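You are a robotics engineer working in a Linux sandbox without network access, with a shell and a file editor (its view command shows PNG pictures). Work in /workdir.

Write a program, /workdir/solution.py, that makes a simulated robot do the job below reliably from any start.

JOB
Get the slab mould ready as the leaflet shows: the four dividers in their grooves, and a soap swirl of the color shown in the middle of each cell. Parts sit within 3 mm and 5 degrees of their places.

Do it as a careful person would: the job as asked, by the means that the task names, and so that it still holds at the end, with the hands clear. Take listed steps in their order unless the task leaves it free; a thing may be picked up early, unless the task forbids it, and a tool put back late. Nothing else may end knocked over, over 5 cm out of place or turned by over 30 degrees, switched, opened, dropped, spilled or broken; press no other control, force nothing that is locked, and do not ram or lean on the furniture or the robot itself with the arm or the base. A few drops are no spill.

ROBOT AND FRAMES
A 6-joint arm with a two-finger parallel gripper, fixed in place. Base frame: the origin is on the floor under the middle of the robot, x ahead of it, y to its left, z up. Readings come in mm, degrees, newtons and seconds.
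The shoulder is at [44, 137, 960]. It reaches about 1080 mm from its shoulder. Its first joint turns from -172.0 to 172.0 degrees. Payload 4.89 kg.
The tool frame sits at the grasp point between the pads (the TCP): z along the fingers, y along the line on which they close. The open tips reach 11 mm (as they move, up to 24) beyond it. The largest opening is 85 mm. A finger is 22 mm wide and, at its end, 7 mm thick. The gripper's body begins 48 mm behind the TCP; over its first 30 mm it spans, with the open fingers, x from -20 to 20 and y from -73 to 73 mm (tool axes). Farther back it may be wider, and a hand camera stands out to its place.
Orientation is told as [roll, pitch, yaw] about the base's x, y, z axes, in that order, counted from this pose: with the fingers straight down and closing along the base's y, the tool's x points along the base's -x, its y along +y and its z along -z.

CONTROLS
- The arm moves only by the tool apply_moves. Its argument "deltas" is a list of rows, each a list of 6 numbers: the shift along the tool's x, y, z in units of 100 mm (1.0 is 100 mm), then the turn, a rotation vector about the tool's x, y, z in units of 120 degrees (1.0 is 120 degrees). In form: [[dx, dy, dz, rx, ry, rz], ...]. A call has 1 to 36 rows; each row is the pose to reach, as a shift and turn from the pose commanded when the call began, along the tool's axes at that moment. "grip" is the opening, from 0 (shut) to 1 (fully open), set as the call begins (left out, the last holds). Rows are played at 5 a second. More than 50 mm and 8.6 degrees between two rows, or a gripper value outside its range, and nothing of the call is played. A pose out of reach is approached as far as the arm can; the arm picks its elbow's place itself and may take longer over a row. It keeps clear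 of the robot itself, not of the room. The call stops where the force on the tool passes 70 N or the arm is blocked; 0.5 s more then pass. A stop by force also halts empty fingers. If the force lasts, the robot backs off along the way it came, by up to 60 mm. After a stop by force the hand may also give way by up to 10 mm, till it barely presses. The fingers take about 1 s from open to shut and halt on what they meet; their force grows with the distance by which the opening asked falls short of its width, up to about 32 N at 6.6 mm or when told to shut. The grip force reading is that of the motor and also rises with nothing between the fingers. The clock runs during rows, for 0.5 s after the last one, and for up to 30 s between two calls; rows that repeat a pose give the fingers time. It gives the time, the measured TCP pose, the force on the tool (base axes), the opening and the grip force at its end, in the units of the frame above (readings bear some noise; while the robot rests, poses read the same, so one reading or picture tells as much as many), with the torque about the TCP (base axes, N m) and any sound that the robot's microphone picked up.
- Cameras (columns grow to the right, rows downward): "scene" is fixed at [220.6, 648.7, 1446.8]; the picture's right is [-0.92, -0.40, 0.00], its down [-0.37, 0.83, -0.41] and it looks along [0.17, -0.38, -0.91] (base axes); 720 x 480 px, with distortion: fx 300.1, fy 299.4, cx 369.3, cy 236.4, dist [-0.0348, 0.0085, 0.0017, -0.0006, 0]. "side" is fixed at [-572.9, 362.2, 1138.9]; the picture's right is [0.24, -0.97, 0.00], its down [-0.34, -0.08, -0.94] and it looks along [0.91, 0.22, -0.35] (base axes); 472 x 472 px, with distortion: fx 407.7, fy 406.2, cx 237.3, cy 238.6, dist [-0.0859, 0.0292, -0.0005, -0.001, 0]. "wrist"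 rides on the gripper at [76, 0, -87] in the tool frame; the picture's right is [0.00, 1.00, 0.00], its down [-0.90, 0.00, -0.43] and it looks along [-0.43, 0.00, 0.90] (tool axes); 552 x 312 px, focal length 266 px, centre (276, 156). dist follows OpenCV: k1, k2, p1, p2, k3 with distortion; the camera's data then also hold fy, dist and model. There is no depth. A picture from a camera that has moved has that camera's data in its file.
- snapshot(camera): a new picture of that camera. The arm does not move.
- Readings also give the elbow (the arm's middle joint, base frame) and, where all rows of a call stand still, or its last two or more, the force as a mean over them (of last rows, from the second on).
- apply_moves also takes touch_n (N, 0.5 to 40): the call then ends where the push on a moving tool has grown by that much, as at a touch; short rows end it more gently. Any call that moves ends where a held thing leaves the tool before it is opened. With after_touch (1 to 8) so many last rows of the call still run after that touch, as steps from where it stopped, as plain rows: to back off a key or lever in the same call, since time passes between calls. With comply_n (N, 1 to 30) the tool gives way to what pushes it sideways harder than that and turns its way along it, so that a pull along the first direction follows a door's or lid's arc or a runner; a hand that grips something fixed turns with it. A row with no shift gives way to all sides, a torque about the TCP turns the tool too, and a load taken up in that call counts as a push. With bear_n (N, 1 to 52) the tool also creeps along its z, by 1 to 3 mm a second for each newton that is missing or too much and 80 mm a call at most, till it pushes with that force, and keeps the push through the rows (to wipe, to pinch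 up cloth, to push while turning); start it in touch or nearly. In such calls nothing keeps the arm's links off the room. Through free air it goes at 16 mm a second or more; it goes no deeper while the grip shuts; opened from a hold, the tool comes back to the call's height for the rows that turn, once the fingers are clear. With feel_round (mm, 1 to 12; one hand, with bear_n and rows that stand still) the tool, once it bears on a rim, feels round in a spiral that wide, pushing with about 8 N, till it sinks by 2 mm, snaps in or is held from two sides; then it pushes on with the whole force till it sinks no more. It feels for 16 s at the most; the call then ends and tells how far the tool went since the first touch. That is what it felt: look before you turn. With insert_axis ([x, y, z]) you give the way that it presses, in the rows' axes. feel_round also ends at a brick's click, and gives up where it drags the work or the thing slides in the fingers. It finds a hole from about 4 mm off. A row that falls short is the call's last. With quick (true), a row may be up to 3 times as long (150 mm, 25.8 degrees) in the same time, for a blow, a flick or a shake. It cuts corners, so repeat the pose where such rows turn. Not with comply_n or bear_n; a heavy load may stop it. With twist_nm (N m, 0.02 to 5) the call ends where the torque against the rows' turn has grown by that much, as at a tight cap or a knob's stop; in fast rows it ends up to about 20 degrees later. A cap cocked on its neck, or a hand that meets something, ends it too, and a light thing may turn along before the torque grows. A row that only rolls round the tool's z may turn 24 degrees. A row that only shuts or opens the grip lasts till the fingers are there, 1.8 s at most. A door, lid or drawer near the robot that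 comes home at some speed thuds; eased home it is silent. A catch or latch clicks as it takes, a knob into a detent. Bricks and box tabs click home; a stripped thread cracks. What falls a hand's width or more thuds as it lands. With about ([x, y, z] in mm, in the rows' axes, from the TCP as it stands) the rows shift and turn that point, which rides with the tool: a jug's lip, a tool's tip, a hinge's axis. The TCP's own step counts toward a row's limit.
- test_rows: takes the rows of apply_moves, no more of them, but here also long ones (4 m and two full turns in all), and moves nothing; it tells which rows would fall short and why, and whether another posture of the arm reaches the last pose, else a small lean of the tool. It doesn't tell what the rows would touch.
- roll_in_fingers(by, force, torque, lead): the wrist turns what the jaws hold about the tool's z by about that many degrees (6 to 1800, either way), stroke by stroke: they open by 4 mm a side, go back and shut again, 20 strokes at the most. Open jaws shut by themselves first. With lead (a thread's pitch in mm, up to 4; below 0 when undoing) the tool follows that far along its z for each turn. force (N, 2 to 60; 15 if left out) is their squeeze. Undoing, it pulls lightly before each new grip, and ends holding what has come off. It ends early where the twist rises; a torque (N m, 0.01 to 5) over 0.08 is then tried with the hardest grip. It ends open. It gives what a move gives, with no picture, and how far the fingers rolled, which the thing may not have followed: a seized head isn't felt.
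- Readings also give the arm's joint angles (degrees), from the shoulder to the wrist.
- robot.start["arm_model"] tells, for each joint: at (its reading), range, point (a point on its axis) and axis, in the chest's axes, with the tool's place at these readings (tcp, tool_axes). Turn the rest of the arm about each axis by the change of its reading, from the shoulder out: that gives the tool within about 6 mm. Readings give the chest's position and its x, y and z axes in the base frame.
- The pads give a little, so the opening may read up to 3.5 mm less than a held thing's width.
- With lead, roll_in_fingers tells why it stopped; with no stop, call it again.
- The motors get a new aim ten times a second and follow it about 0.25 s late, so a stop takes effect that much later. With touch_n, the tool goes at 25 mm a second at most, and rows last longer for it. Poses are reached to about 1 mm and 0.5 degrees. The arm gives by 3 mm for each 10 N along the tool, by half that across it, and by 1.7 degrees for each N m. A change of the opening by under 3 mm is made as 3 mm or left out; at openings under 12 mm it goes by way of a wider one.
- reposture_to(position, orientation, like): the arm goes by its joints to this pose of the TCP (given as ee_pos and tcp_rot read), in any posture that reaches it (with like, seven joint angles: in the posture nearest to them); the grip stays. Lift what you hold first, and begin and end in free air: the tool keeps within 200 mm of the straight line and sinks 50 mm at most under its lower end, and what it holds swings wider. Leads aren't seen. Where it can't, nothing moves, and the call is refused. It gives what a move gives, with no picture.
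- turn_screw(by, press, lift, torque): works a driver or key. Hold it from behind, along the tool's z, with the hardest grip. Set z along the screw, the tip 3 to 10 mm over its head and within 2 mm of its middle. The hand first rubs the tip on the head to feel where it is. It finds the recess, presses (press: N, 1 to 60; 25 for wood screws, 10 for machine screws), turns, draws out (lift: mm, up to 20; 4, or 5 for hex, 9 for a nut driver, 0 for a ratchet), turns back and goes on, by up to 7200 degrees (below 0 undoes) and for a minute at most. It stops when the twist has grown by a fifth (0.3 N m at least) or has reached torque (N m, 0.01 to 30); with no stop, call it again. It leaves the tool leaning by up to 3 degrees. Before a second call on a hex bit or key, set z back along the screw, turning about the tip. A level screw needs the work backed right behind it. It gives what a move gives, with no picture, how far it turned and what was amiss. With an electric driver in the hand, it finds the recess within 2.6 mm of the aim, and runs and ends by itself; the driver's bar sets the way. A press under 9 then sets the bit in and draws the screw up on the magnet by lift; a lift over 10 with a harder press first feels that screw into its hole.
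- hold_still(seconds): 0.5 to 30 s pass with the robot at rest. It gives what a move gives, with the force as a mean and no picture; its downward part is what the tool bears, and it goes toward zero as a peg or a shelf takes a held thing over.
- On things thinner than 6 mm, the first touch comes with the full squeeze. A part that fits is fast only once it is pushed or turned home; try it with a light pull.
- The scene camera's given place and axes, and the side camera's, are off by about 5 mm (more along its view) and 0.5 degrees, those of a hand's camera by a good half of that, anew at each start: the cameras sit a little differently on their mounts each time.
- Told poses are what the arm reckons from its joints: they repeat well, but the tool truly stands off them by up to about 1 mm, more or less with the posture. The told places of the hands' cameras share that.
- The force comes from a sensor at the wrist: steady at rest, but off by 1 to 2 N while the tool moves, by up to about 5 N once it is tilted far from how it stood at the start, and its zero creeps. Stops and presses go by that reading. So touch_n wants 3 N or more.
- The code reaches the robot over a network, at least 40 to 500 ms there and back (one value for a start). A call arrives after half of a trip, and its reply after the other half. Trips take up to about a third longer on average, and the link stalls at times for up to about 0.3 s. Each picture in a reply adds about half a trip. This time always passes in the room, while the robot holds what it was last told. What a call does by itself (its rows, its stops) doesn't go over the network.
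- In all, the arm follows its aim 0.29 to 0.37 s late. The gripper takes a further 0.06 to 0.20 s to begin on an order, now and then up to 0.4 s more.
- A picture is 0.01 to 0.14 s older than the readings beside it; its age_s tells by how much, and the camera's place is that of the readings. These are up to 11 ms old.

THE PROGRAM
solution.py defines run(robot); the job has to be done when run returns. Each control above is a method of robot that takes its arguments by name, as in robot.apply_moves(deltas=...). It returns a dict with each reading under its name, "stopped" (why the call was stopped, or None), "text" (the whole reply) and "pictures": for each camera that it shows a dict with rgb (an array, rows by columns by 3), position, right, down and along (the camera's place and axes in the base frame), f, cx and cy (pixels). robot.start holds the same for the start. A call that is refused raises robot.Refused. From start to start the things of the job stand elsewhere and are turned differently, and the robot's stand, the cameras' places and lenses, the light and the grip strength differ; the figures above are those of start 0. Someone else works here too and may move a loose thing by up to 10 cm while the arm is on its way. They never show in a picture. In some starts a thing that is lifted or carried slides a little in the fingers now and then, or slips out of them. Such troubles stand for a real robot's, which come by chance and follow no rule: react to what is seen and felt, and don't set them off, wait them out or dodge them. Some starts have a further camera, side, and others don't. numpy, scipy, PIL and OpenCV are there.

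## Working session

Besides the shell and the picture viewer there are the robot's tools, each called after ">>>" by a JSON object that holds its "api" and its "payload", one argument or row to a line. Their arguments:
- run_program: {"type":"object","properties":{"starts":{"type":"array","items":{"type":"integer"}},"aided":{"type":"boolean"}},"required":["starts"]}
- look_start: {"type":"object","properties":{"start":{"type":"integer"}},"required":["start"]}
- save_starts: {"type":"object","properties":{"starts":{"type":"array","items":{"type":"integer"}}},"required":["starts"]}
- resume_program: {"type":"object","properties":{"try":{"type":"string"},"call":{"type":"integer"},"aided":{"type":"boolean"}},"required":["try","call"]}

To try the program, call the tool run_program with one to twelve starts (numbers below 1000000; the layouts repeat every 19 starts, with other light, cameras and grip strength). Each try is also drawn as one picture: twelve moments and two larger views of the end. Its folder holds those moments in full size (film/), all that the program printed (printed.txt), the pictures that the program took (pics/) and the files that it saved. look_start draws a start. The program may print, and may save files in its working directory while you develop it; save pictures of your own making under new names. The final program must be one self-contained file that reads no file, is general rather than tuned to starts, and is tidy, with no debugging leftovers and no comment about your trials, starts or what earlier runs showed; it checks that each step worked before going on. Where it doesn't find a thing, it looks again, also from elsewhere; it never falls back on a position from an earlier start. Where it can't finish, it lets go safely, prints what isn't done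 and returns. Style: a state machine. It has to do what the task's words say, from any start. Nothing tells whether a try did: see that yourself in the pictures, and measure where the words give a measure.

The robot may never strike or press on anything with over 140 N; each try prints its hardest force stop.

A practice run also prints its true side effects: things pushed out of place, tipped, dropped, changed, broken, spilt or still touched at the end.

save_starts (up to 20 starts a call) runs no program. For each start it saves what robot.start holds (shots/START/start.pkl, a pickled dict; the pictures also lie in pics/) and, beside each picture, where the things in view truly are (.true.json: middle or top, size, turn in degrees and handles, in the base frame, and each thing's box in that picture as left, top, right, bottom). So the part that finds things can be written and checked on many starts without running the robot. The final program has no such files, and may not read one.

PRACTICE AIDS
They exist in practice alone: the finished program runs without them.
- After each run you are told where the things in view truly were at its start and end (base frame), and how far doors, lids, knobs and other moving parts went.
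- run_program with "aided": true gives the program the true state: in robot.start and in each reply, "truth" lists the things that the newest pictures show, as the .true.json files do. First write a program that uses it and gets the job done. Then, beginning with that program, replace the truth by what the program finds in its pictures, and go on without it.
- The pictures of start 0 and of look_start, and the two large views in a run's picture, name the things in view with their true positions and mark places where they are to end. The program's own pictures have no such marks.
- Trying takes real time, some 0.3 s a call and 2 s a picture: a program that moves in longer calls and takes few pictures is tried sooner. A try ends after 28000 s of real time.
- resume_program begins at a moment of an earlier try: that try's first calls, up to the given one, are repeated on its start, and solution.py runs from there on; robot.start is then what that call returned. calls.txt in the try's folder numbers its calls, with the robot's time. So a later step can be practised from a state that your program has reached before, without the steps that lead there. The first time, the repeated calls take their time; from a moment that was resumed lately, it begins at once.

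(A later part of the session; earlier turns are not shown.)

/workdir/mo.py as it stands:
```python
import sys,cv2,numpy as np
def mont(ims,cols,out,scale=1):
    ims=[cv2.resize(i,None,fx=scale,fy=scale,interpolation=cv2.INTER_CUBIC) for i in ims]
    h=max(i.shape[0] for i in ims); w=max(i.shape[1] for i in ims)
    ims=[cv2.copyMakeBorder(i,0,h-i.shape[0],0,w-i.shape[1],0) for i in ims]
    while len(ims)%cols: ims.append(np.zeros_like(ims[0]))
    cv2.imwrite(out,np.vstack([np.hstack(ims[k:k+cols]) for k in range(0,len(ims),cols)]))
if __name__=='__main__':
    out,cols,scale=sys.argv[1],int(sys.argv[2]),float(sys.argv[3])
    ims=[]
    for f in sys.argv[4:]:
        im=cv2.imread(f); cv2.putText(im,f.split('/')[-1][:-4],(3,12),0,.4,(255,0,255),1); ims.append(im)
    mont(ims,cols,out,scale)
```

>>> {"api": "run_program", "payload": {
  "starts": [3,4,5,6,7,8],
  "aided": true
}}

```text
start 3: the program ran to its end; ended at 471 s after 281 calls; force stops 0; side effects: none; picture: runs/008_start3/film.png
truly, at the start (base frame, mm): slab mould middle [269.0, 629.0, 758.0], turned -81.0 degrees; long divider middle [-20.0, 649.0, 766.0], turned 99.0 degrees; short divider middle [-119.0, 634.0, 766.0], turned 99.0 degrees; long divider middle [29.0, 657.0, 766.0], turned 99.0 degrees; short divider middle [-69.0, 641.0, 766.0], turned 99.0 degrees; red soap swirl middle [537.0, 580.0, 757.0], turned -93.0 degrees; yellow soap swirl middle [538.0, 647.0, 757.0], turned -46.0 degrees; green soap swirl middle [545.0, 729.0, 757.0], turned 1.0 degrees; yellow soap swirl middle [611.0, 643.0, 757.0], turned 48.0 degrees; green soap swirl middle [617.0, 725.0, 757.0], turned 95.0 degrees; red soap swirl middle [604.0, 569.0, 757.0], turned 142.0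 degrees; green soap swirl middle [679.0, 720.0, 757.0], turned -171.0 degrees; red soap swirl middle [671.0, 566.0, 757.0], turned -124.0 degrees; yellow soap swirl middle [680.0, 644.0, 757.0], turned -77.0 degrees
truly, at the end (base frame, mm): slab mould middle [269.0, 629.0, 758.0], turned -81.0 degrees; long divider middle [298.0, 634.0, 771.0], turned 99.0 degrees; short divider middle [262.0, 665.0, 771.0], turned 10.0 degrees; long divider middle [239.0, 624.0, 771.0], turned 100.0 degrees; short divider middle [275.0, 593.0, 771.0], turned 10.0 degrees; red soap swirl middle [281.0, 556.0, 762.0], turned -124.0 degrees; yellow soap swirl middle [327.0, 638.0, 762.0], turned -81.0 degrees; green soap swirl middle [340.0, 566.0, 762.0], turned -38.0 degrees; yellow soap swirl middle [257.0, 702.0, 762.0], turned 17.0 degrees; green soap swirl middle [268.0, 629.0, 762.0], turned 60.0 degrees; red soap swirl middle [316.0, 711.0, 762.0], turned 115.0 degrees; green soap swirl middle [196.0, 692.0, 762.0], turned 145.0 degrees; red soap swirl middle [209.0, 619.0, 762.0], turned -148.0 degrees; yellow soap swirl middle [221.0, 546.0, 762.0], turned -106.0 degrees; divider board middle [-45.0, 645.0, 749.0], turned 9.0 degrees; swirl board middle [609.0, 647.0, 743.0], turned -3.0 degrees
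, 762.0], 'size': [30.0, 30.0, 22.0], 'yaw': -81.0, 'tilt': 0, 'foot_top_z': [751.0, 773.0]}, {'name': 'green soap swirl', 'centre': [340.0, 566.0, 762.0], 'size': [30.0, 30.0, 22.0], 'yaw': -38.0, 'tilt': 0, 'foot_top_z': [751.0, 773.0]}, {'name': 'yellow soap swirl', 'centre': [257.0, 702.0, 762.0], 'size': [30.0, 30.0, 22.0], 'yaw': 17.0, 'tilt': 0, 'foot_top_z': [751.0, 773.0]}, {'name': 'green soap swirl', 'centre': [268.0, 629.0, 762.0], 'size': [30.0, 30.0, 22.0], 'yaw': 60.0, 'tilt': 0, 'foot_top_z': [751.0, 773.0]}, {'name': 'red soap swirl', 'centre': [316.0, 711.0, 762.0], 'size': [30.0, 30.0, 22.0], 'yaw': 115.0, 'tilt': 0, 'foot_top_z': [751.0, 773.0]}, {'name': 'green soap swirl', 'centre': [533.0, 709.0, 757.0], 'size': [30.0, 30.0, 22.0], 'yaw': -177.0, 'tilt': 0, 'foot_top_z': [746.0, 768.0]}, {'name': 'red soap swirl', 'centre': [671.0, 566.0, 757.0], 'size': [30.0, 30.0, 22.0], 'yaw': -124.0, 'tilt': 0, 'foot_top_z': [746.0, 768.0]}, {'name': 'yellow soap swirl', 'centre': [221.0, 546.0, 762.0], 'size': [30.0, 30.0, 22.0], 'yaw': -106.0, 'tilt': 0, 'foot_top_z': [751.0, 773.0]}, {'name': 'swirl board', 'centre': [609.0, 647.0, 743.0], 'size': [220.0, 260.0, 6.0], 'yaw': -3.0, 'tilt': 0, 'foot_top_z': [740.0, 746.0]}, {'name': 'slab mould leaflet', 'centre': [268.0, 1032.0, 873.0], 'size': [420.0, 193.0, 265.0], 'yaw': -5.0, 'tilt': 0, 'foot_top_z': [740.0, 1005.0]}]
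STATE inspect 410.2
STATE choose_swirl 412.7
  swirls [('green', array([533., 709.])), ('red', array([664., 566.]))]
STATE choose_swirl 415.6
STATE fetch_swirl 415.6
  swirl ('red', array([672.4, 565.4, 756.5]), 0.1) [('red soap swirl', [671.0, 566.0, 757.0], 0)]
  grip [672.4 565.4 774.5] [ 0.   0.   0.  33.5]
STATE set_swirl 426.6
  in hand [ 0.  0. 18.] [ 0.3 -0.  18.1] 1.0 30.0 [(array([ 0.6,  0.3, 18. ]), 0)]
  lowered [ 0.   0.2 -0.3] 30.0
  standing (array([-0.1,  0.4, -0.1]), 0.8)
STATE inspect 441.4
  cell (0.0, -60.0) red [-1.3 -0.1 -0.1] 3.0
STATE choose_swirl 442.9
STATE fetch_swirl 442.9
  swirl ('green', array([534.6, 709.4, 755.7]), 0.4) [('green soap swirl', [533.0, 709.0, 757.0], 0)]
  grip [534.6 709.4 773.7] [ 0.   0.   0.  47.2]
STATE set_swirl 455.1
  in hand [ 0.  0. 18.] [ 0.3  0.1 18.1] 1.1 29.7 [(array([ 1.8,  0.1, 17.3]), 0)]
  lowered [-0.   0.1 -1. ] 29.7
  standing (array([-0.9,  0.1, -0.1]), 1.0)
STATE inspect 469.2
  cell (-74.0, -60.0) green [-1.6 -0.2 -0.1] 1.2
STATE finish 470.9
The mould is ready: four dividers and nine swirls are in place.

start 4: the program ran to its end; ended at 460 s after 264 calls; force stops 0; side effects: none; picture: runs/008_start4/film.png
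truly, at the start (base frame, mm): slab mould middle [360.0, 646.0, 758.0], turned -82.0 degrees; long divider middle [48.0, 572.0, 766.0], turned 84.0 degrees; short divider middle [-52.0, 582.0, 766.0], turned 84.0 degrees; long divider middle [97.0, 567.0, 766.0], turned 84.0 degrees; short divider middle [-2.0, 577.0, 766.0], turned 84.0 degrees; red soap swirl middle [564.0, 546.0, 757.0], turned -82.0 degrees; yellow soap swirl middle [553.0, 612.0, 757.0], turned -35.0 degrees; green soap swirl middle [543.0, 694.0, 757.0], turned 12.0 degrees; yellow soap swirl middle [625.0, 622.0, 757.0], turned 59.0 degrees; green soap swirl middle [615.0, 703.0, 757.0], turned 106.0 degrees; red soap swirl middle [632.0, 548.0, 757.0], turned 153.0 degrees; green soap swirl middle [730.0, 704.0, 755.0], turned 116.0 degrees; red soap swirl middle [699.0, 558.0, 757.0], turned -113.0 degrees; yellow soap swirl middle [702.0, 614.0, 757.0], turned -14.0 degrees; divider board middle [23.0, 574.0, 749.0], turned -6.0 degrees
truly, at the end (base frame, mm): slab mould middle [360.0, 646.0, 758.0], turned -82.0 degrees; long divider middle [390.0, 650.0, 771.0], turned 98.0 degrees; short divider middle [356.0, 682.0, 771.0], turned 8.0 degrees; long divider middle [331.0, 641.0, 771.0], turned 98.0 degrees; short divider middle [366.0, 609.0, 771.0], turned 8.0 degrees; red soap swirl middle [370.0, 572.0, 762.0], turned -111.0 degrees; yellow soap swirl middle [420.0, 654.0, 762.0], turned -69.0 degrees; green soap swirl middle [429.0, 581.0, 762.0], turned -26.0 degrees; yellow soap swirl middle [349.0, 718.0, 762.0], turned 28.0 degrees; green soap swirl middle [361.0, 645.0, 762.0], turned 71.0 degrees; red soap swirl middle [409.0, 727.0, 762.0], turned 126.0 degrees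; green soap swirl middle [290.0, 710.0, 762.0], turned 85.0 degrees; red soap swirl middle [301.0, 637.0, 762.0], turned -167.0 degrees; yellow soap swirl middle [312.0, 563.0, 762.0], turned -41.0 degrees; swirl board middle [622.0, 625.0, 743.0], turned 8.0 degrees; divider board middle [23.0, 574.0, 749.0], turned -6.0 degrees

  swirl ('green', array([544.4, 694.7, 756.4]), 0.2) [('green soap swirl', [543.0, 694.0, 757.0], 0)]
  grip [544.4 694.7 774.4] [ 0.   0.   0.  46.1]
STATE set_swirl 307.1
  in hand [ 0.  0. 18.] [ 0.8 -0.3 18.3] 0.8 30.0 [(array([ 2.2,  0.4, 18.1]), 0)]
  lowered [ 0.   0.1 -0.6] 30.0
  standing (array([-0.6, -0. , -0.6]), 0.4)
STATE inspect 320.5
  cell (74.0, 60.0) green [-1.3  0.1 -0. ] 0.4
STATE choose_swirl 322.2
STATE fetch_swirl 322.2
  swirl ('red', array([700.3, 557.3, 756.6]), 0.3) [('red soap swirl', [699.0, 558.0, 757.0], 0)]
  grip [700.3 557.3 774.6] [ 0.  0.  0. 62.]
STATE set_swirl 334.8
  in hand [ 0.  0. 18.] [ 0.3 -0.4 18. ] 1.5 30.0 [(array([ 0.7,  0.1, 18.3]), 0)]
  lowered [-0.1 -0.1  0.1] 30.0
  standing (array([-0. , -0.2, -0. ]), 0.7)
STATE inspect 349.3
  cell (0.0, -60.0) red [-0.3 -0.4 -0.1] 0.9
STATE choose_swirl 350.9
STATE fetch_swirl 350.9
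  swirl ('yellow', array([703. , 613.5, 756.4]), 0.3) [('yellow soap swirl', [702.0, 614.0, 757.0], 0)]
  grip [703.  613.5 774.4] [ 0.  0.  0. 35.]
STATE set_swirl 363.4
  in hand [ 0.  0. 18.] [ 0.2 -0.3 18.1] 1.2 30.0 [(array([ 0.9,  0.3, 17.5]), 1)]
  lowered [-0.  -0.2 -0.7] 30.0
  standing (array([-0.1, -0.5, -0.2]), 1.1)
STATE inspect 377.7
  cell (74.0, -60.0) yellow [-0.3 -0.7 -0.1] 1.0
STATE choose_swirl 379.5
STATE fetch_swirl 379.5
  swirl ('green', array([616.1, 703.3, 756.6]), 0.3) [('green soap swirl', [615.0, 703.0, 757.0], 0)]
  grip [616.1 703.3 774.6] [ 0.   0.   0.  43.1]
STATE set_swirl 391.4
  in hand [ 0.  0. 18.] [ 0.1 -0.3 18.3] 0.6 29.5 [(array([ 1.1,  0.1, 18.2]), 0)]
  lowered [ 0.   0.1 -0. ] 29.5
  standing (array([-0. , -0.2, -0.2]), 1.0)
STATE inspect 405.3
  cell (0.0, 0.0) green [ 0.1 -0.2 -0. ] 0.4
STATE choose_swirl 406.8
STATE fetch_swirl 406.8
  swirl ('green', array([733. , 704.9, 753.4]), 19.0) [('green soap swirl', [730.0, 704.0, 755.0], 19)]
  grip [730.9 698.8 772.9] [17.3 -6.   0.  38.5]
STATE restand_swirl 419.3
  lowered [ 0.   0.1 -0.4] 30.0
STATE fetch_swirl 432.3
  swirl ('green', array([564.3, 544.9, 756.2]), 0.3) [('green soap swirl', [563.0, 545.0, 757.0], 0)]
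  grip [564.3 544.9 774.2] [ 0.   0.   0.  36.9]
STATE set_swirl 443.9
  in hand [ 0.  0. 18.] [ 0.4 -0.2 18. ] 1.5 30.0 [(array([ 0.9, -0.6, 17.5]), 0)]
  lowered [-0.1  0.  -0.2] 30.0
  standing (array([-0.1,  0. , -0.1]), 0.6)
STATE inspect 457.8
  cell (-74.0, -60.0) green [-0.2  0.1 -0. ] 0.5
STATE finish 459.6
The mould is ready: four dividers and nine swirls are in place.

start 5: the program ran to its end; ended at 739 s after 328 calls; force stops 0; side effects: none; picture: runs/008_start5/film.png
truly, at the start (base frame, mm): slab mould middle [615.0, 338.0, 758.0], turned -129.0 degrees; long divider middle [416.0, 517.0, 766.0], turned 37.0 degrees; short divider middle [357.0, 597.0, 766.0], turned 37.0 degrees; long divider middle [446.0, 476.0, 766.0], turned 37.0 degrees; short divider middle [387.0, 557.0, 766.0], turned 37.0 degrees; red soap swirl middle [761.0, 118.0, 757.0], turned -170.0 degrees; yellow soap swirl middle [791.0, 165.0, 757.0], turned -79.0 degrees; green soap swirl middle [818.0, 242.0, 757.0], turned 16.0 degrees; yellow soap swirl middle [850.0, 122.0, 757.0], turned 15.0 degrees; green soap swirl middle [899.0, 188.0, 757.0], turned 62.0 degrees; red soap swirl middle [816.0, 69.0, 757.0], turned -130.0 degrees; green soap swirl middle [980.0, 100.0, 755.0], turned 101.0 degrees; red soap swirl middle [918.0, 21.0, 755.0], turned 137.0 degrees; yellow soap swirl middle [909.0, 86.0, 757.0], turned -110.0 degrees; divider board middle [402.0, 537.0, 749.0], turned -53.0 degrees
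truly, at the end (base frame, mm): slab mould middle [615.0, 338.0, 758.0], turned -129.0 degrees; long divider middle [638.0, 319.0, 771.0], turned 51.0 degrees; short divider middle [638.0, 367.0, 771.0], turned -39.0 degrees; long divider middle [591.0, 357.0, 771.0], turned 51.0 degrees; short divider middle [592.0, 309.0, 771.0], turned -39.0 degrees; red soap swirl middle [707.0, 358.0, 762.0], turned 122.0 degrees; yellow soap swirl middle [660.0, 301.0, 762.0], turned -120.0 degrees; green soap swirl middle [614.0, 244.0, 762.0], turned -31.0 degrees; yellow soap swirl middle [661.0, 396.0, 762.0], turned -23.0 degrees; green soap swirl middle [615.0, 338.0, 762.0], turned 20.0 degrees; red soap swirl middle [568.0, 281.0, 762.0], turned -174.0 degrees; green soap swirl middle [614.0, 434.0, 762.0], turned 64.0 degrees; red soap swirl middle [568.0, 376.0, 762.0], turned 132.0 degrees; yellow soap swirl middle [521.0, 318.0, 762.0], turned -145.0 degrees; divider board middle [402.0, 537.0, 749.0], turned -53.0 degrees; swirl board middle [851.0, 126.0, 743.0], turned -36.0 degrees
51.5, 124.6, 755.7]), 0.9) [('yellow soap swirl', [851.0, 124.0, 757.0], 0), ('swirl board', [851.0, 126.0, 743.0], 0)]
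  grip [851.5 124.6 773.7] [ 0.   0.   0.  -0.6]
STATE set_swirl 540.2
  in hand [ 0.  0. 18.] [ 0.3  0.3 18.1] 0.9 30.0 [(array([ 0.9,  0.6, 16.8]), 1)]
  lowered [ 0.1  0.2 -0.6] 30.0
  standing (array([ 0. ,  1.3, -0.3]), 1.3)
STATE inspect 563.0
  cell (74.0, -60.0) yellow [-0.1 -0.6 -0.1] 0.4
STATE choose_swirl 565.2
STATE fetch_swirl 565.2
  swirl ('red', array([918.9,  20.9, 753.7]), 20.3) [('red soap swirl', [919.0, 21.0, 755.0], 21)]
  grip [921.7  17.5 771.8] [ 10.5   8.7   0.  -27.5]
STATE set_swirl 582.0
  in hand [-0.   0.  18.6] [ 0.1  0.2 18.8] 1.4 30.0 [(array([ 0.6,  0.8, 17.4]), 2)]
  lowered [ 0.2 -0.1 -0.3] 30.0
  standing (array([-0.1,  0.7, -0.1]), 1.4)
STATE inspect 601.2
  cell (0.0, -60.0) red [-1.3  1.3 -0.1] 2.6
STATE fetch_swirl 603.2
  swirl ('red', array([566.8, 376.4, 761.3]), 0.6) [('red soap swirl', [567.0, 377.0, 762.0], 0)]
  grip [566.8 376.4 780. ] [  0.    0.    0.  -39.1]
STATE set_swirl 617.8
  in hand [ 0.   0.  18.7] [ 0.7  0.1 18.6] 1.3 29.6 [(array([ 0.2,  0.7, 17.9]), 1)]
  lowered [ 0.1 -0.1  2.4] 29.6
  standing (array([-0.1,  0.6, -0.1]), 0.6)
STATE inspect 634.0
  cell (0.0, -60.0) red [-0.6  0.5 -0.1] 2.1
STATE choose_swirl 636.0
STATE fetch_swirl 636.0
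  swirl ('green', array([898.7, 188.7, 756.3]), 0.2) [('green soap swirl', [899.0, 188.0, 757.0], 0)]
  grip [898.7 188.7 774.3] [0.  0.  0.  3.8]
STATE set_swirl 651.5
  in hand [ 0.  0. 18.] [-0.3  0.2 18.1] 0.5 30.0 [(array([-0.9, -0.2, 17.6]), 0)]
  lowered [ 0.1 -0.2 -0.2] 30.0
  standing (array([ 0.4, -0.2, -0. ]), 1.0)
STATE inspect 669.4
  cell (0.0, 0.0) green [ 0.7 -0.5 -0.1] 0.1
STATE choose_swirl 671.3
STATE fetch_swirl 671.3
  swirl ('green', array([980.1, 100.1, 753.2]), 16.5) [('green soap swirl', [980.0, 100.0, 754.0], 17)]
  grip [978.6  97.1 772.4] [ 8.8 -4.4  0.  -2.1]
STATE restand_swirl 687.5
  lowered [0.1 0.1 0.1] 30.0
STATE fetch_swirl 703.0
  swirl ('green', array([759.9, 118.6, 756.6]), 0.1) [('green soap swirl', [760.0, 118.0, 757.0], 0)]
  grip [759.9 118.6 774.6] [ 0.   0.   0.  -1.2]
STATE set_swirl 717.1
  in hand [ 0.  0. 18.] [ 0.1  0.1 18. ] 1.0 30.0 [(array([-0.7,  0.5, 17.4]), 0)]
  lowered [ 0.1 -0.  -0.6] 30.0
  standing (array([-0.7,  0.8,  0.1]), 1.0)
STATE inspect 735.6
  cell (-74.0, -60.0) green [-0.2  0.7 -0.1] 1.0
STATE finish 737.8
The mould is ready: four dividers and nine swirls are in place.

start 6: the program ran to its end; ended at 479 s after 252 calls; force stops 0; side effects: none; picture: runs/008_start6/film.png
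truly, at the start (base frame, mm): slab mould middle [262.0, 585.0, 758.0], turned 175.0 degrees; long divider middle [1.0, 533.0, 766.0], turned 99.0 degrees; short divider middle [-98.0, 518.0, 766.0], turned 99.0 degrees; long divider middle [51.0, 541.0, 766.0], turned 99.0 degrees; short divider middle [-48.0, 526.0, 766.0], turned 99.0 degrees; red soap swirl middle [459.0, 481.0, 757.0], turned -6.0 degrees; yellow soap swirl middle [491.0, 528.0, 757.0], turned -57.0 degrees; green soap swirl middle [464.0, 613.0, 755.0], turned -18.0 degrees; yellow soap swirl middle [562.0, 511.0, 757.0], turned 37.0 degrees; green soap swirl middle [582.0, 590.0, 757.0], turned 84.0 degrees; red soap swirl middle [530.0, 437.0, 757.0], turned -24.0 degrees; green soap swirl middle [679.0, 551.0, 757.0], turned 17.0 degrees; red soap swirl middle [662.0, 435.0, 755.0], turned 39.0 degrees; yellow soap swirl middle [629.0, 500.0, 757.0], turned -88.0 degrees; swirl board middle [561.0, 515.0, 743.0], turned -14.0 degrees
truly, at the end (base frame, mm): slab mould middle [261.0, 584.0, 758.0], turned 176.0 degrees; long divider middle [264.0, 614.0, 771.0], turned -4.0 degrees; short divider middle [224.0, 586.0, 771.0], turned 85.0 degrees; long divider middle [259.0, 554.0, 771.0], turned -4.0 degrees; short divider middle [298.0, 581.0, 771.0], turned 85.0 degrees; red soap swirl middle [256.0, 524.0, 762.0], turned 110.0 degrees; yellow soap swirl middle [330.0, 518.0, 762.0], turned -11.0 degrees; green soap swirl middle [339.0, 638.0, 762.0], turned 81.0 degrees; yellow soap swirl middle [265.0, 642.0, 762.0], turned 93.0 degrees; green soap swirl middle [261.0, 584.0, 762.0], turned 131.0 degrees; red soap swirl middle [335.0, 578.0, 762.0], turned -9.0 degrees; green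 soap swirl middle [183.0, 529.0, 762.0], turned 71.0 degrees; red soap swirl middle [662.0, 435.0, 755.0], turned 38.0 degrees; yellow soap swirl middle [187.0, 589.0, 762.0], turned -33.0 degrees; swirl board middle [561.0, 515.0, 743.0], turned -14.0 degrees
1. , 755.7]), 0.5) [('yellow soap swirl', [562.0, 511.0, 757.0], 0), ('swirl board', [561.0, 515.0, 743.0], 0)]
  grip [562.5 511.  773.7] [ 0.   0.   0.  34.8]
STATE set_swirl 318.0
  in hand [ 0.  0. 18.] [ 0.1  0.1 17.8] 1.0 29.6 [(array([ 0.3, -0. , 17. ]), 0)]
  lowered [-0.  -0.1 -1. ] 29.6
  standing (array([-0.3, -1.1, -0.2]), 1.0)
STATE inspect 333.9
  cell (0.0, 60.0) yellow [-0.5 -1.3 -0. ] 0.6
STATE choose_swirl 335.9
STATE fetch_swirl 335.9
  swirl ('green', array([463.7, 613.3, 754.7]), 19.0) [('green soap swirl', [464.0, 613.0, 755.0], 19)]
  grip [458.  614.6 771.7] [ -4.5 -18.5   0.  -13.8]
STATE set_swirl 350.4
  in hand [-0. -0. 18.] [-0.5 -0.  18.1] 1.2 30.1 [(array([-0.5, -0.3, 18. ]), 0)]
  lowered [-0.  -0.   0.3] 30.1
  standing (array([-0.1,  0.6, -0.2]), 0.5)
STATE inspect 367.5
  cell (74.0, 60.0) green [0.2 0.8 0. ] 0.2
STATE choose_swirl 369.4
STATE fetch_swirl 369.4
  swirl ('yellow', array([629.9, 500. , 755.9]), 1.1) [('yellow soap swirl', [629.0, 500.0, 757.0], 0)]
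  grip [629.9 500.  773.9] [ 0.   0.   0.  31.1]
STATE set_swirl 383.1
  in hand [ 0.  0. 18.] [-0.4  0.  18.1] 1.0 29.6 [(array([-0.2, -0.6, 17. ]), 1)]
  lowered [ 0.1  0.1 -0.3] 29.6
  standing (array([-0.1, -0. , -0.1]), 0.7)
STATE inspect 399.6
  cell (-74.0, 0.0) yellow [-0.1 -0.2  0. ] 1.2
STATE choose_swirl 401.5
STATE fetch_swirl 401.5
  swirl ('green', array([582.3, 590.3, 756.5]), 0.3) [('green soap swirl', [582.0, 590.0, 757.0], 0)]
  grip [582.3 590.3 774.5] [ 0.   0.   0.  38.8]
STATE set_swirl 415.3
  in hand [ 0.  0. 18.] [ 0.7  0.  18.1] 1.2 29.6 [(array([ 0.5, -0.2, 18.2]), 0)]
  lowered [-0.   0.1  0.6] 29.6
  standing (array([-0.4,  0.1,  0.1]), 0.4)
STATE inspect 431.0
  cell (0.0, 0.0) green [-0.2 -0.2 -0.1] 0.4
STATE choose_swirl 432.7
STATE fetch_swirl 432.7
  swirl ('green', array([679.1, 550.7, 756.1]), 0.2) [('green soap swirl', [679.0, 551.0, 757.0], 0)]
  grip [679.1 550.7 774.1] [ 0.   0.   0.  32.4]
STATE set_swirl 446.7
  in hand [ 0.  0. 18.] [ 0.3 -0.  18.1] 1.2 30.1 [(array([ 0.5, -0.1, 17.2]), 1)]
  lowered [ 0.1 -0.  -0.2] 30.1
  standing (array([-0., -1., -0.]), 0.7)
STATE inspect 463.1
  cell (-74.0, -60.0) green [-0.6 -1.  -0.1] 0.5
STATE choose_swirl 465.0
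  swirls []
STATE choose_swirl 468.3
  swirls []
STATE choose_swirl 470.2
  swirls []
STATE choose_swirl 472.1
  swirls []
STATE choose_swirl 474.0
  swirls []
STATE choose_swirl 475.9
  swirls []
STATE choose_swirl 477.8
Not finished: finding the swirls failed 8 times.

start 7: the program ran to its end; ended at 505 s after 287 calls; force stops 0; side effects: none; picture: runs/008_start7/film.png
truly, at the start (base frame, mm): slab mould middle [655.0, 322.0, 758.0], turned -150.0 degrees; long divider middle [427.0, 528.0, 766.0], turned 63.0 degrees; short divider middle [337.0, 572.0, 766.0], turned 63.0 degrees; long divider middle [471.0, 505.0, 766.0], turned 63.0 degrees; short divider middle [382.0, 550.0, 766.0], turned 63.0 degrees; red soap swirl middle [723.0, 97.0, 757.0], turned -142.0 degrees; yellow soap swirl middle [774.0, 140.0, 757.0], turned -95.0 degrees; green soap swirl middle [820.0, 203.0, 757.0], turned -53.0 degrees; yellow soap swirl middle [819.0, 82.0, 757.0], turned -1.0 degrees; green soap swirl middle [884.0, 132.0, 757.0], turned 46.0 degrees; red soap swirl middle [758.0, 39.0, 757.0], turned 93.0 degrees; green soap swirl middle [922.0, 82.0, 757.0], turned 140.0 degrees; red soap swirl middle [800.0, -14.0, 757.0], turned -173.0 degrees; yellow soap swirl middle [865.0, 31.0, 757.0], turned -126.0 degrees
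truly, at the end (base frame, mm): slab mould middle [655.0, 322.0, 758.0], turned -150.0 degrees; long divider middle [669.0, 296.0, 771.0], turned 30.0 degrees; short divider middle [686.0, 341.0, 771.0], turned -60.0 degrees; long divider middle [639.0, 348.0, 771.0], turned 30.0 degrees; short divider middle [623.0, 304.0, 771.0], turned -60.0 degrees; red soap swirl middle [748.0, 307.0, 762.0], turned 161.0 degrees; yellow soap swirl middle [684.0, 271.0, 762.0], turned -157.0 degrees; green soap swirl middle [689.0, 412.0, 762.0], turned -118.0 degrees; yellow soap swirl middle [718.0, 360.0, 762.0], turned -58.0 degrees; green soap swirl middle [620.0, 235.0, 762.0], turned -5.0 degrees; red soap swirl middle [590.0, 286.0, 762.0], turned 40.0 degrees; green soap swirl middle [655.0, 323.0, 762.0], turned 82.0 degrees; red soap swirl middle [625.0, 375.0, 762.0], turned 138.0 degrees; yellow soap swirl middle [560.0, 338.0, 762.0], turned -178.0 degrees; slab mould leaflet middle [869.0, 576.0, 873.0], turned -60.0 degrees; swirl board middle [821.0, 86.0, 743.0], turned -52.0 degrees
 0.2)
STATE inspect 352.4
  cell (0.0, -60.0) red [-0.   0.5 -0. ] 3.3
STATE choose_swirl 353.9
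STATE fetch_swirl 353.9
  swirl ('yellow', array([819.8,  83.1, 755.6]), 0.3) [('yellow soap swirl', [819.0, 82.0, 757.0], 0), ('swirl board', [821.0, 86.0, 743.0], 0)]
  grip [819.8  83.1 773.6] [ 0.   0.   0.  -3.8]
STATE set_swirl 366.5
  in hand [ 0.  0. 18.] [ 0.3  0.  18.2] 0.5 29.9 [(array([ 0.9,  0.6, 17.5]), 0)]
  lowered [ 0.1  0.1 -0.6] 29.9
  standing (array([ 0.1,  1.2, -0.3]), 0.7)
STATE inspect 384.1
  cell (-74.0, 0.0) yellow [-0.6  1.1  0. ] 1.3
STATE choose_swirl 385.9
STATE fetch_swirl 385.9
  swirl ('yellow', array([865.6,  32.3, 756.2]), 0.8) [('yellow soap swirl', [865.0, 31.0, 757.0], 0)]
  grip [865.6  32.3 774.2] [ 0.   0.   0.  -7.2]
STATE set_swirl 398.1
  in hand [ 0.  0. 18.] [ 0.8  0.1 18. ] 1.0 29.6 [(array([ 0.8,  0.1, 17.6]), 1)]
  lowered [ 0.1 -0.1 -0. ] 29.6
  standing (array([-0.1,  1.4,  0.1]), 0.8)
STATE inspect 416.1
  cell (74.0, -60.0) yellow [-0.6  0.3 -0.1] 0.9
STATE choose_swirl 417.8
STATE fetch_swirl 417.8
  swirl ('green', array([884.7, 132.7, 756.6]), 0.2) [('green soap swirl', [884.0, 132.0, 757.0], 0)]
  grip [884.7 132.7 774.6] [  0.   0.   0. -10.]
STATE set_swirl 429.9
  in hand [ 0.  0. 18.] [ 0.2  0.1 18.1] 0.8 29.9 [(array([-0.1, -0.1, 18.3]), 0)]
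  lowered [ 0.  -0.   0.4] 29.9
  standing (array([ 0.5,  0.1, -0.3]), 0.7)
STATE inspect 444.0
  cell (74.0, 60.0) green [0.  0.5 0. ] 0.1
STATE choose_swirl 445.7
STATE fetch_swirl 445.7
  swirl ('green', array([922. ,  82.7, 756.8]), 0.3) [('green soap swirl', [922.0, 82.0, 757.0], 0)]
  grip [922.   82.7 774.8] [ 0.   0.   0.  -3.4]
STATE set_swirl 458.2
  in hand [ 0.  0. 18.] [-0.9 -0.1 17.9] 1.0 29.9 [(array([-0.4, -0.1, 17.4]), 1)]
  lowered [ 0.1 -0.1 -0.2] 29.9
  standing (array([ 0.9, -0.2, -0.2]), 0.6)
STATE inspect 472.6
  cell (0.0, 0.0) green [ 0.8  0.4 -0.1] 0.7
STATE choose_swirl 474.1
  swirls [('green', array([807., 201.]))]
STATE choose_swirl 477.2
STATE fetch_swirl 477.2
  swirl ('green', array([820.8, 204. , 756.4]), 0.2) [('green soap swirl', [820.0, 203.0, 757.0], 0)]
  grip [820.8 204.  774.4] [0.  0.  0.  5.3]
STATE set_swirl 488.5
  in hand [ 0.  0. 18.] [ 0.1 -0.1 18.1] 0.8 29.9 [(array([-0.3, -0.2, 17.4]), 0)]
  lowered [-0.1 -0.  -0.2] 29.9
  standing (array([-0. ,  0.8,  0. ]), 0.5)
STATE inspect 502.7
  cell (-74.0, -60.0) green [-0.   0.8 -0. ] 1.3
STATE finish 504.4
The mould is ready: four dividers and nine swirls are in place.

start 8: the program ran to its end; ended at 66 s after 43 calls; force stops 0; side effects: none; picture: runs/008_start8/film.png
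truly, at the start (base frame, mm): slab mould middle [341.0, 633.0, 758.0], turned -179.0 degrees; long divider middle [42.0, 580.0, 766.0], turned 81.0 degrees; short divider middle [-57.0, 596.0, 766.0], turned 81.0 degrees; long divider middle [92.0, 572.0, 766.0], turned 81.0 degrees; short divider middle [-7.0, 588.0, 766.0], turned 81.0 degrees; red soap swirl middle [582.0, 489.0, 757.0], turned -86.0 degrees; yellow soap swirl middle [574.0, 556.0, 757.0], turned -39.0 degrees; green soap swirl middle [532.0, 632.0, 757.0], turned 77.0 degrees; yellow soap swirl middle [647.0, 561.0, 757.0], turned 55.0 degrees; green soap swirl middle [642.0, 643.0, 757.0], turned 102.0 degrees; red soap swirl middle [650.0, 487.0, 757.0], turned 149.0 degrees; green soap swirl middle [704.0, 647.0, 757.0], turned -164.0 degrees; red soap swirl middle [717.0, 492.0, 757.0], turned -117.0 degrees; yellow soap swirl middle [715.0, 571.0, 757.0], turned -70.0 degrees; divider board middle [18.0, 584.0, 749.0], turned -9.0 degrees
truly, at the end (base frame, mm): slab mould middle [341.0, 633.0, 758.0], turned -179.0 degrees; long divider middle [329.0, 704.0, 785.0], turned 0.0 degrees; short divider middle [-57.0, 596.0, 766.0], turned 81.0 degrees; long divider middle [92.0, 572.0, 766.0], turned 81.0 degrees; short divider middle [-7.0, 588.0, 766.0], turned 81.0 degrees; red soap swirl middle [582.0, 489.0, 757.0], turned -86.0 degrees; yellow soap swirl middle [574.0, 556.0, 757.0], turned -39.0 degrees; green soap swirl middle [532.0, 632.0, 757.0], turned 77.0 degrees; yellow soap swirl middle [647.0, 561.0, 757.0], turned 55.0 degrees; green soap swirl middle [642.0, 643.0, 757.0], turned 102.0 degrees; red soap swirl middle [650.0, 487.0, 757.0], turned 149.0 degrees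; green soap swirl middle [704.0, 647.0, 757.0], turned -164.0 degrees; red soap swirl middle [717.0, 492.0, 757.0], turned -117.0 degrees; yellow soap swirl middle [715.0, 571.0, 757.0], turned -70.0 degrees; slab mould leaflet middle [324.0, 946.0, 873.0], turned 17.0 degrees; divider board middle [18.0, 584.0, 749.0], turned -9.0 degrees
, 1288.1]
joints allow a turn about the tool's z of: [110.0, -230.0]
chest position: [-0.1, 0.1, 960.0]
chest axes: [[1.0, 0.0, 0.0], [0.0, 1.0, 0.0], [0.0, 0.0, 1.0]]
[{'name': 'slab mould', 'centre': [341.0, 633.0, 758.0], 'size': [246.0, 204.0, 37.0], 'yaw': -179.0, 'tilt': 0, 'foot_top_z': [740.0, 777.0]}, {'name': 'long divider', 'centre': [329.0, 704.0, 785.0], 'size': [226.0, 4.0, 40.0], 'yaw': 0.0, 'tilt': 7, 'foot_top_z': [751.0, 819.0]}, {'name': 'short divider', 'centre': [-57.0, 596.0, 766.0], 'size': [184.0, 4.0, 40.0], 'yaw': 81.0, 'tilt': 0, 'foot_top_z': [746.0, 786.0]}, {'name': 'long divider', 'centre': [92.0, 572.0, 766.0], 'size': [226.0, 4.0, 40.0], 'yaw': 81.0, 'tilt': 0, 'foot_top_z': [746.0, 786.0]}, {'name': 'short divider', 'centre': [-7.0, 588.0, 766.0], 'size': [184.0, 4.0, 40.0], 'yaw': 81.0, 'tilt': 0, 'foot_top_z': [746.0, 786.0]}, {'name': 'red soap swirl', 'centre': [582.0, 489.0, 757.0], 'size': [30.0, 30.0, 22.0], 'yaw': -86.0, 'tilt': 0, 'foot_top_z': [746.0, 768.0]}, {'name': 'yellow soap swirl', 'centre': [574.0, 556.0, 757.0], 'size': [30.0, 30.0, 22.0], 'yaw': -39.0, 'tilt': 0, 'foot_top_z': [746.0, 768.0]}, {'name': 'green soap swirl', 'centre': [532.0, 632.0, 757.0], 'size': [30.0, 30.0, 22.0], 'yaw': 77.0, 'tilt': 0, 'foot_top_z': [746.0, 768.0]}, {'name': 'yellow soap swirl', 'centre': [647.0, 561.0, 757.0], 'size': [30.0, 30.0, 22.0], 'yaw': 55.0, 'tilt': 0, 'foot_top_z': [746.0, 768.0]}, {'name':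 'green soap swirl', 'centre': [642.0, 643.0, 757.0], 'size': [30.0, 30.0, 22.0], 'yaw': 102.0, 'tilt': 0, 'foot_top_z': [746.0, 768.0]}, {'name': 'red soap swirl', 'centre': [650.0, 487.0, 757.0], 'size': [30.0, 30.0, 22.0], 'yaw': 149.0, 'tilt': 0, 'foot_top_z': [746.0, 768.0]}, {'name': 'green soap swirl', 'centre': [704.0, 647.0, 757.0], 'size': [30.0, 30.0, 22.0], 'yaw': -164.0, 'tilt': 0, 'foot_top_z': [746.0, 768.0]}, {'name': 'red soap swirl', 'centre': [717.0, 492.0, 757.0], 'size': [30.0, 30.0, 22.0], 'yaw': -117.0, 'tilt': 0, 'foot_top_z': [746.0, 768.0]}, {'name': 'yellow soap swirl', 'centre': [715.0, 571.0, 757.0], 'size': [30.0, 30.0, 22.0], 'yaw': -70.0, 'tilt': 0, 'foot_top_z': [746.0, 768.0]}, {'name': 'slab mould leaflet', 'centre': [324.0, 946.0, 873.0], 'size': [420.0, 193.0, 265.0], 'yaw': 17.0, 'tilt': 0, 'foot_top_z': [740.0, 1005.0]}, {'name': 'divider board', 'centre': [18.0, 584.0, 749.0], 'size': [220.0, 260.0, 18.0], 'yaw': -9.0, 'tilt': 0, 'foot_top_z': [740.0, 758.0]}]
Not finished: lost.
```

```bash
cd /workdir; for s in 3 4 5 6 7 8; do echo == $s; grep -E "calibrated|carried|seat depth|stood|LOST|MOVED|failed|stopped|not seen" runs/008_start$s/printed.txt | cut -c1-170; done; echo; grep -B8 -A8 LOST runs/008_start3/printed.txt | cut -c1-200;  grep -B14 -A8 LOST runs/008_start8/printed.txt | cut -c1-200
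```

```text
== 3
  calibrated [-1.6   0.18 -4.77 -0.42  0.35 -0.2 ] [269.22 628.55 777.   -80.55] 0.16 [0.95 0.98 1.08]
  carried [-33.59  -0.     5.3 ] [-33.49   0.08   5.3 ] [(array([-34.4,  -0. ,  25.2]), 0)]
  seat depth -0.1 [-0.1  0.5  1.1] 3.9
  carried [-33.96   0.     4.6 ] [-33.56   0.01   4.6 ] [(array([-34.5,   0.1,  25.2]), 0)]
  seat depth 0.1 [0.1 0.3 0.4] 3.9
  carried [-12.86  -0.     5.22] [-12.76  -0.02   5.22] [(array([-13.6,   0.1,  24.8]), 0)]
  seat depth -0.0 [ 0.5 -0.1  0.2] 3.9
  carried [-13.09  -0.     5.02] [-12.09   0.01   5.02] [(array([-12. ,   0.6,  25.4]), 0)]
  seat depth 0.2 [0.2 0.8 0.3] 3.9
  travel stopped time: 408.4
stopped in row 9: the held thing left the tool; the commanded pose is now the measured one
  LOST time: 408.4
stopped in row 9: the held thing left the tool; the commanded pose is now the measured one
== 4
  calibrated [ 1.58 -0.09  0.35 -0.33  0.18  0.16] [361.51 645.4  777.   -81.93] 0.12 [0.95 0.99 1.08]
  carried [-34.    -0.     4.64] [-33.1   -0.23   4.64] [(array([-34.2,   1.5,  24.5]), 0)]
  seat depth 0.2 [ 0.  -0.1  2. ] 4.1
  carried [-33.96  -0.     4.54] [-33.26  -0.23   4.54] [(array([-33.9,   1.2,  25.2]), 0)]
  seat depth 0.5 [-0.1 -0.5  0.6] 4.1
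  carried [-12.24   0.     5.  ] [-11.14  -0.27   5.  ] [(array([-11.4,   0.1,  25.3]), 0)]
  seat depth 0.1 [-0.7  0.2  0.8] 4.1
  carried [-13.39  -0.     5.02] [-12.59  -0.31   5.03] [(array([-12.5,   0.3,  24.9]), 0)]
  seat depth -0.0 [-0.2 -0.1  0.6] 4.1
== 5
  calibrated [-2.24  0.61 -5.8  -0.07  0.31  0.16] [ 614.25  337.74  777.   -129.18] 0.15 [0.99 0.97 1.05]
  carried [-33.8  -0.    5.3] [-33.3    0.15   5.3 ] [(array([-34.1,  -0. ,  25.5]), 0)]
  seat depth -0.2 [0.1 0.2 0.6] 4.0
  carried [-34.17   0.     5.4 ] [-33.27   0.12   5.4 ] [(array([-34.2,  -0.8,  25.4]), 0)]
  seat depth -0.3 [ 0.  -0.1  1.5] 4.0
  carried [-13.05  -0.     4.33] [-12.05  -0.23   4.33] [(array([-13.3,   0.4,  30.6]), 3)]
  seat depth 5.7 [-1.3  0.1  1.9] 4.0
  stood [0.  0.  7.2]
  seat depth -0.2 [-0.5 -0.1  1.1] 4.0
  carried [-12.91   0.     5.48] [-11.61  -0.03   5.48] [(array([-12.8,   0.9,  25.5]), 0)]
  stood [-0.   0.   0.2]
  seat depth -0.1 [-2.2 -0.9  6.8] 4.0
  travel stopped time: 513.9
stopped in row 7: the held thing left the tool; the commanded pose is now the measured one
  LOST time: 513.9
stopped in row 7: the held thing left the tool; the commanded pose is now the measured one
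== 6
  calibrated [ 2.44  0.4  -7.49  0.11 -0.23  0.21] [261.13 584.38 777.    -4.61] 0.19 [1.   0.97 1.03]
  carried [-34.24  -0.     4.84] [-34.47  -0.08   4.84] [(array([-35. ,   0.2,  25.2]), 1)]
  seat depth 0.3 [-0.4 -0.2 -0.2] 4.0
  carried [-33.97   0.     4.26] [-33.57  -0.02   4.26] [(array([-34.9,  -0.2,  24.5]), 0)]
  seat depth 0.0 [0.  0.  0.6] 4.0
  carried [-13.04   0.     4.78] [-12.04   0.02   4.78] [(array([-11.8,  -0.3,  24.9]), 0)]
  seat depth 0.1 [0.2 0.5 0.5] 4.0
  carried [-12.78   0.     5.38] [-11.58   0.2    5.38] [(array([-12.3,   0.9,  25.4]), 0)]
  seat depth -0.1 [-0.2  1.3  0.4] 4.0
Not finished: finding the swirls failed 8 times.
== 7
  calibrated [ 2.68  1.28 -2.76  0.   -0.5  -0.07] [ 654.45  323.16  777.   -150.19] 0.19 [0.97 0.97 1.07]
  carried [-34.29  -0.     4.56] [-32.79   0.03   4.56] [(array([-33.1,  -0.3,  24.7]), 0)]
  stood [ 0.  -0.  -0.6]
  seat depth 0.0 [0.1 0.1 1.1] 4.1
  carried [-33.83   0.     5.4 ] [-32.53   0.05   5.4 ] [(array([-33.2,  -0.4,  25.1]), 0)]
  stood [-0.   0.   0.1]
  seat depth 0.1 [-0.1  0.1  0.5] 4.1
  carried [-12.53   0.     5.1 ] [-11.53   0.06   5.1 ] [(array([-12.4,  -0.3,  25.2]), 0)]
  seat depth -0.1 [0.4 0.2 0.9] 4.1
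  carried [-13.05  -0.     5.4 ] [-12.05  -0.06   5.4 ] [(array([-13. ,  -0.3,  25.5]), 0)]
  seat depth 0.0 [ 1.2 -0.3  0.5] 4.1
== 8
  calibrated [ 2.36 -0.72  2.59  0.12  0.23 -0.12] [340.2  633.47 777.     0.69] 0.15 [0.98 0.97 1.05]
  carried [-33.78   0.     5.1 ] [-32.48   0.05   5.09] [(array([-34. ,   0. ,  25.2]), 0)]
  stood [-0.  -0.  -0.2]
  LOST time: 63.1

joint angles: [52.8, 46.0, 0.0, 68.6, 123.3, 94.1, 26.2]
elbow: [239.0, 247.8, 1255.2]
joints allow a turn about the tool's z of: [140.0, -200.0]
chest position: [-0.2, -0.1, 959.9]
chest axes: [[1.0, 0.0001, -0.0001], [-0.0001, 1.0, 0.0], [0.0001, 0.0, 1.0]]
heard: thud
stopped in row 9: the held thing left the tool; the commanded pose is now the measured one
STATE recover 408.4
  LOST time: 408.4
ee_pos: [449.9, 705.7, 868.9]
tcp_rot: [0.2, -9.6, 26.2]
ft_force: [0.3, -0.3, -0.5]
torque: [0.05, 0.01, 0.04]
grip_width: 0.0
grasp_force: 13.8
joint angles: [52.8, 46.0, 0.0, 68.6, 123.3, 94.1, 26.2]
elbow: [239.0, 247.8, 1255.2]
STATE survey 0.0
STATE calibrate_camera 3.9
  calibrated [ 2.36 -0.72  2.59  0.12  0.23 -0.12] [340.2  633.47 777.     0.69] 0.15 [0.98 0.97 1.05]
STATE inspect 18.2
STATE fetch_divider 21.3
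  divider [ 44.2 588.1 786.   80.8] [ 41.26 579.08 786.    81.  ]
  astride [ 41.26 579.08 786.    81.  ] [ 41.34 580.13 786.    81.06]
STATE carry_divider 37.4
  carried [-33.78   0.     5.1 ] [-32.48   0.05   5.09] [(array([-34. ,   0. ,  25.2]), 0)]
STATE regrip_divider 40.9
  stood [-0.  -0.  -0.2]
  astride [338.72 730.85 817.08   0.74] [337.34 731.34 817.08   0.7 ]
STATE line_up_divider 59.6
STATE recover 63.1
  LOST time: 63.1
ee_pos: [305.4, 662.9, 825.2]
tcp_rot: [0.1, 0.0, 0.7]
ft_force: [-0.3, 0.0, 0.3]
torque: [0.0, -0.03, 0.0]
grip_width: 0.0
grasp_force: 20.6
joint angles: [58.8, 39.5, 0.0, 84.9, 124.4, 90.0, 58.1]
elbow: [194.0, 235.0, 1288.1]
```

View /workdir/runs/008_start8/film.png

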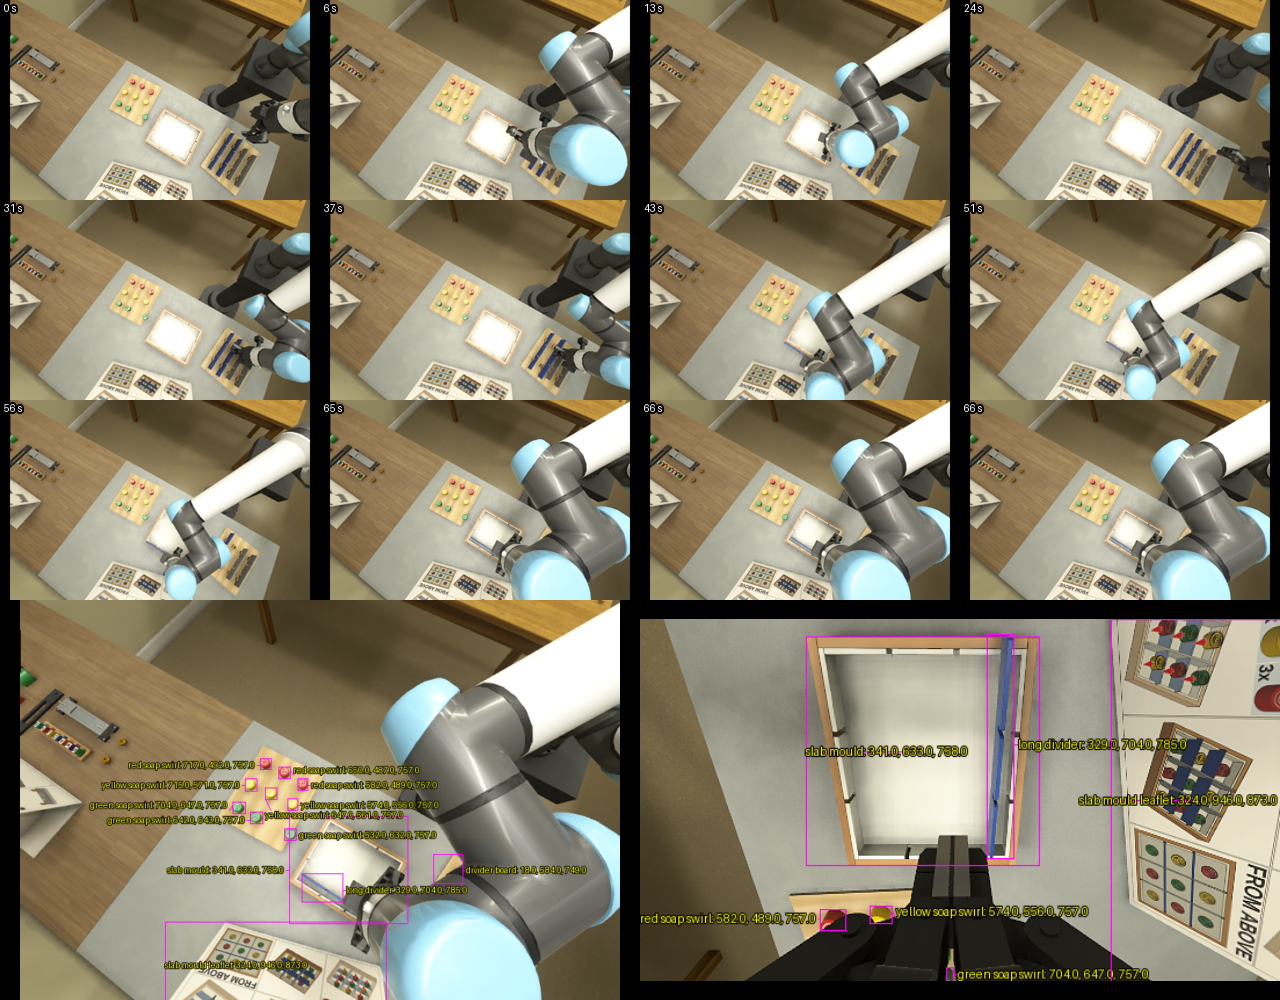

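```bash
cd /workdir; grep -B22 -A3 "LOST" runs/008_start5/printed.txt | cut -c1-220 | grep -v -E "joint|chest|elbow"; grep -A22 LOST runs/008_start5/printed.txt | grep "'name'" | python3 -c "
import sys
for t in eval(sys.stdin.readline()):
    if 'swirl' in t['name']: print(t['name'],t['centre'],t['tilt'])"; grep -B22 "LOST" runs/008_start3/printed.txt | cut -c1-200 | head -8; grep "swirls \[" runs/008_start[3-7]/printed.txt | cut -c1-120 ; ls runs/008_start6/pics | grep png | tail -9 | head -3; python3 mo.py v/a.png 2 1.6 $(ls runs/008_start6/pics/*wrist.png | tail -2 | head -1) $(ls runs/008_start8/pics/*wrist.png | tail -3)
```

```text
  standing (array([-0.1,  0.8, -0.2]), 1.0)
STATE inspect 492.4
  cell (-74.0, 0.0) yellow [-0.2  0.5 -0.1] 1.1
STATE choose_swirl 494.6
STATE fetch_swirl 494.6
  swirl ('yellow', array([909.2,  87. , 755.2]), 0.7) [('yellow soap swirl', [909.0, 86.0, 757.0], 0)]
  grip [909.2  87.  773.2] [  0.    0.    0.  -43.1]
STATE set_swirl 511.5
  travel stopped time: 513.9
ee_pos: [767.6, 171.8, 867.2]
tcp_rot: [-0.3, -0.4, -42.0]
ft_force: [0.0, -0.1, -0.1]
torque: [0.05, 0.0, 0.02]
grip_width: 0.0
grasp_force: 20.9
stopped in row 7: the held thing left the tool; the commanded pose is now the measured one
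STATE recover 513.9
  LOST time: 513.9
ee_pos: [767.6, 171.8, 867.2]
tcp_rot: [-0.3, -0.4, -42.0]
ft_force: [0.0, -0.1, -0.1]
red soap swirl [706.0, 358.0, 762.0] 0
yellow soap swirl [660.0, 301.0, 762.0] 0
green soap swirl [614.0, 244.0, 762.0] 0
yellow soap swirl [661.0, 396.0, 762.0] 0
green soap swirl [899.0, 188.0, 757.0] 0
red soap swirl [568.0, 281.0, 762.0] 0
green soap swirl [980.0, 100.0, 755.0] 17
red soap swirl [919.0, 21.0, 755.0] 21
yellow soap swirl [851.0, 124.0, 757.0] 0
swirl board [851.0, 126.0, 743.0] 0
STATE inspect 391.9
  cell (0.0, 0.0) green [-0.8 -0.1  0. ] 0.7
STATE choose_swirl 393.4
STATE fetch_swirl 393.4
  swirl ('green', array([680.1, 720.7, 755.9]), 0.3) [('green soap swirl', [679.0, 720.0, 757.0], 0)]
  grip [677.7 718.5 774.4] [ 6.6 -7.5  0.  41.2]
STATE set_swirl 405.9
  travel stopped time: 408.4
runs/008_start3/printed.txt:  swirls [('red', array([606., 568.])), ('yellow', array([612., 642.])), ('red', array([538.
runs/008_start3/printed.txt:  swirls [('green', array([533., 709.])), ('red', array([664., 566.]))]
runs/008_start4/printed.txt:  swirls [('red', array([565., 546.])), ('red', array([634., 548.])), ('yellow', array([554.
runs/008_start5/printed.txt:  swirls [('red', array([760., 118.])), ('green', array([817., 243.])), ('red', array([815.,
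runs/008_start5/printed.txt:  swirls [('green', array([899., 189.])), ('yellow', array([850., 124.])), ('red', array([91
runs/008_start6/printed.txt:  swirls [('red', array([530., 436.])), ('red', array([458., 481.])), ('green', array([582.,
runs/008_start6/printed.txt:  swirls [('red', array([514., 489.])), ('red', array([530., 436.])), ('yellow', array([490.
runs/008_start6/printed.txt:  swirls []
runs/008_start6/printed.txt:  swirls []
runs/008_start6/printed.txt:  swirls []
runs/008_start6/printed.txt:  swirls []
runs/008_start6/printed.txt:  swirls []
runs/008_start6/printed.txt:  swirls []
runs/008_start7/printed.txt:  swirls [('red', array([723.,  98.])), ('red', array([758.,  40.])), ('yellow', array([774.
runs/008_start7/printed.txt:  swirls [('green', array([807., 201.]))]
278_wrist.png
281_wrist.png
283_wrist.png
```

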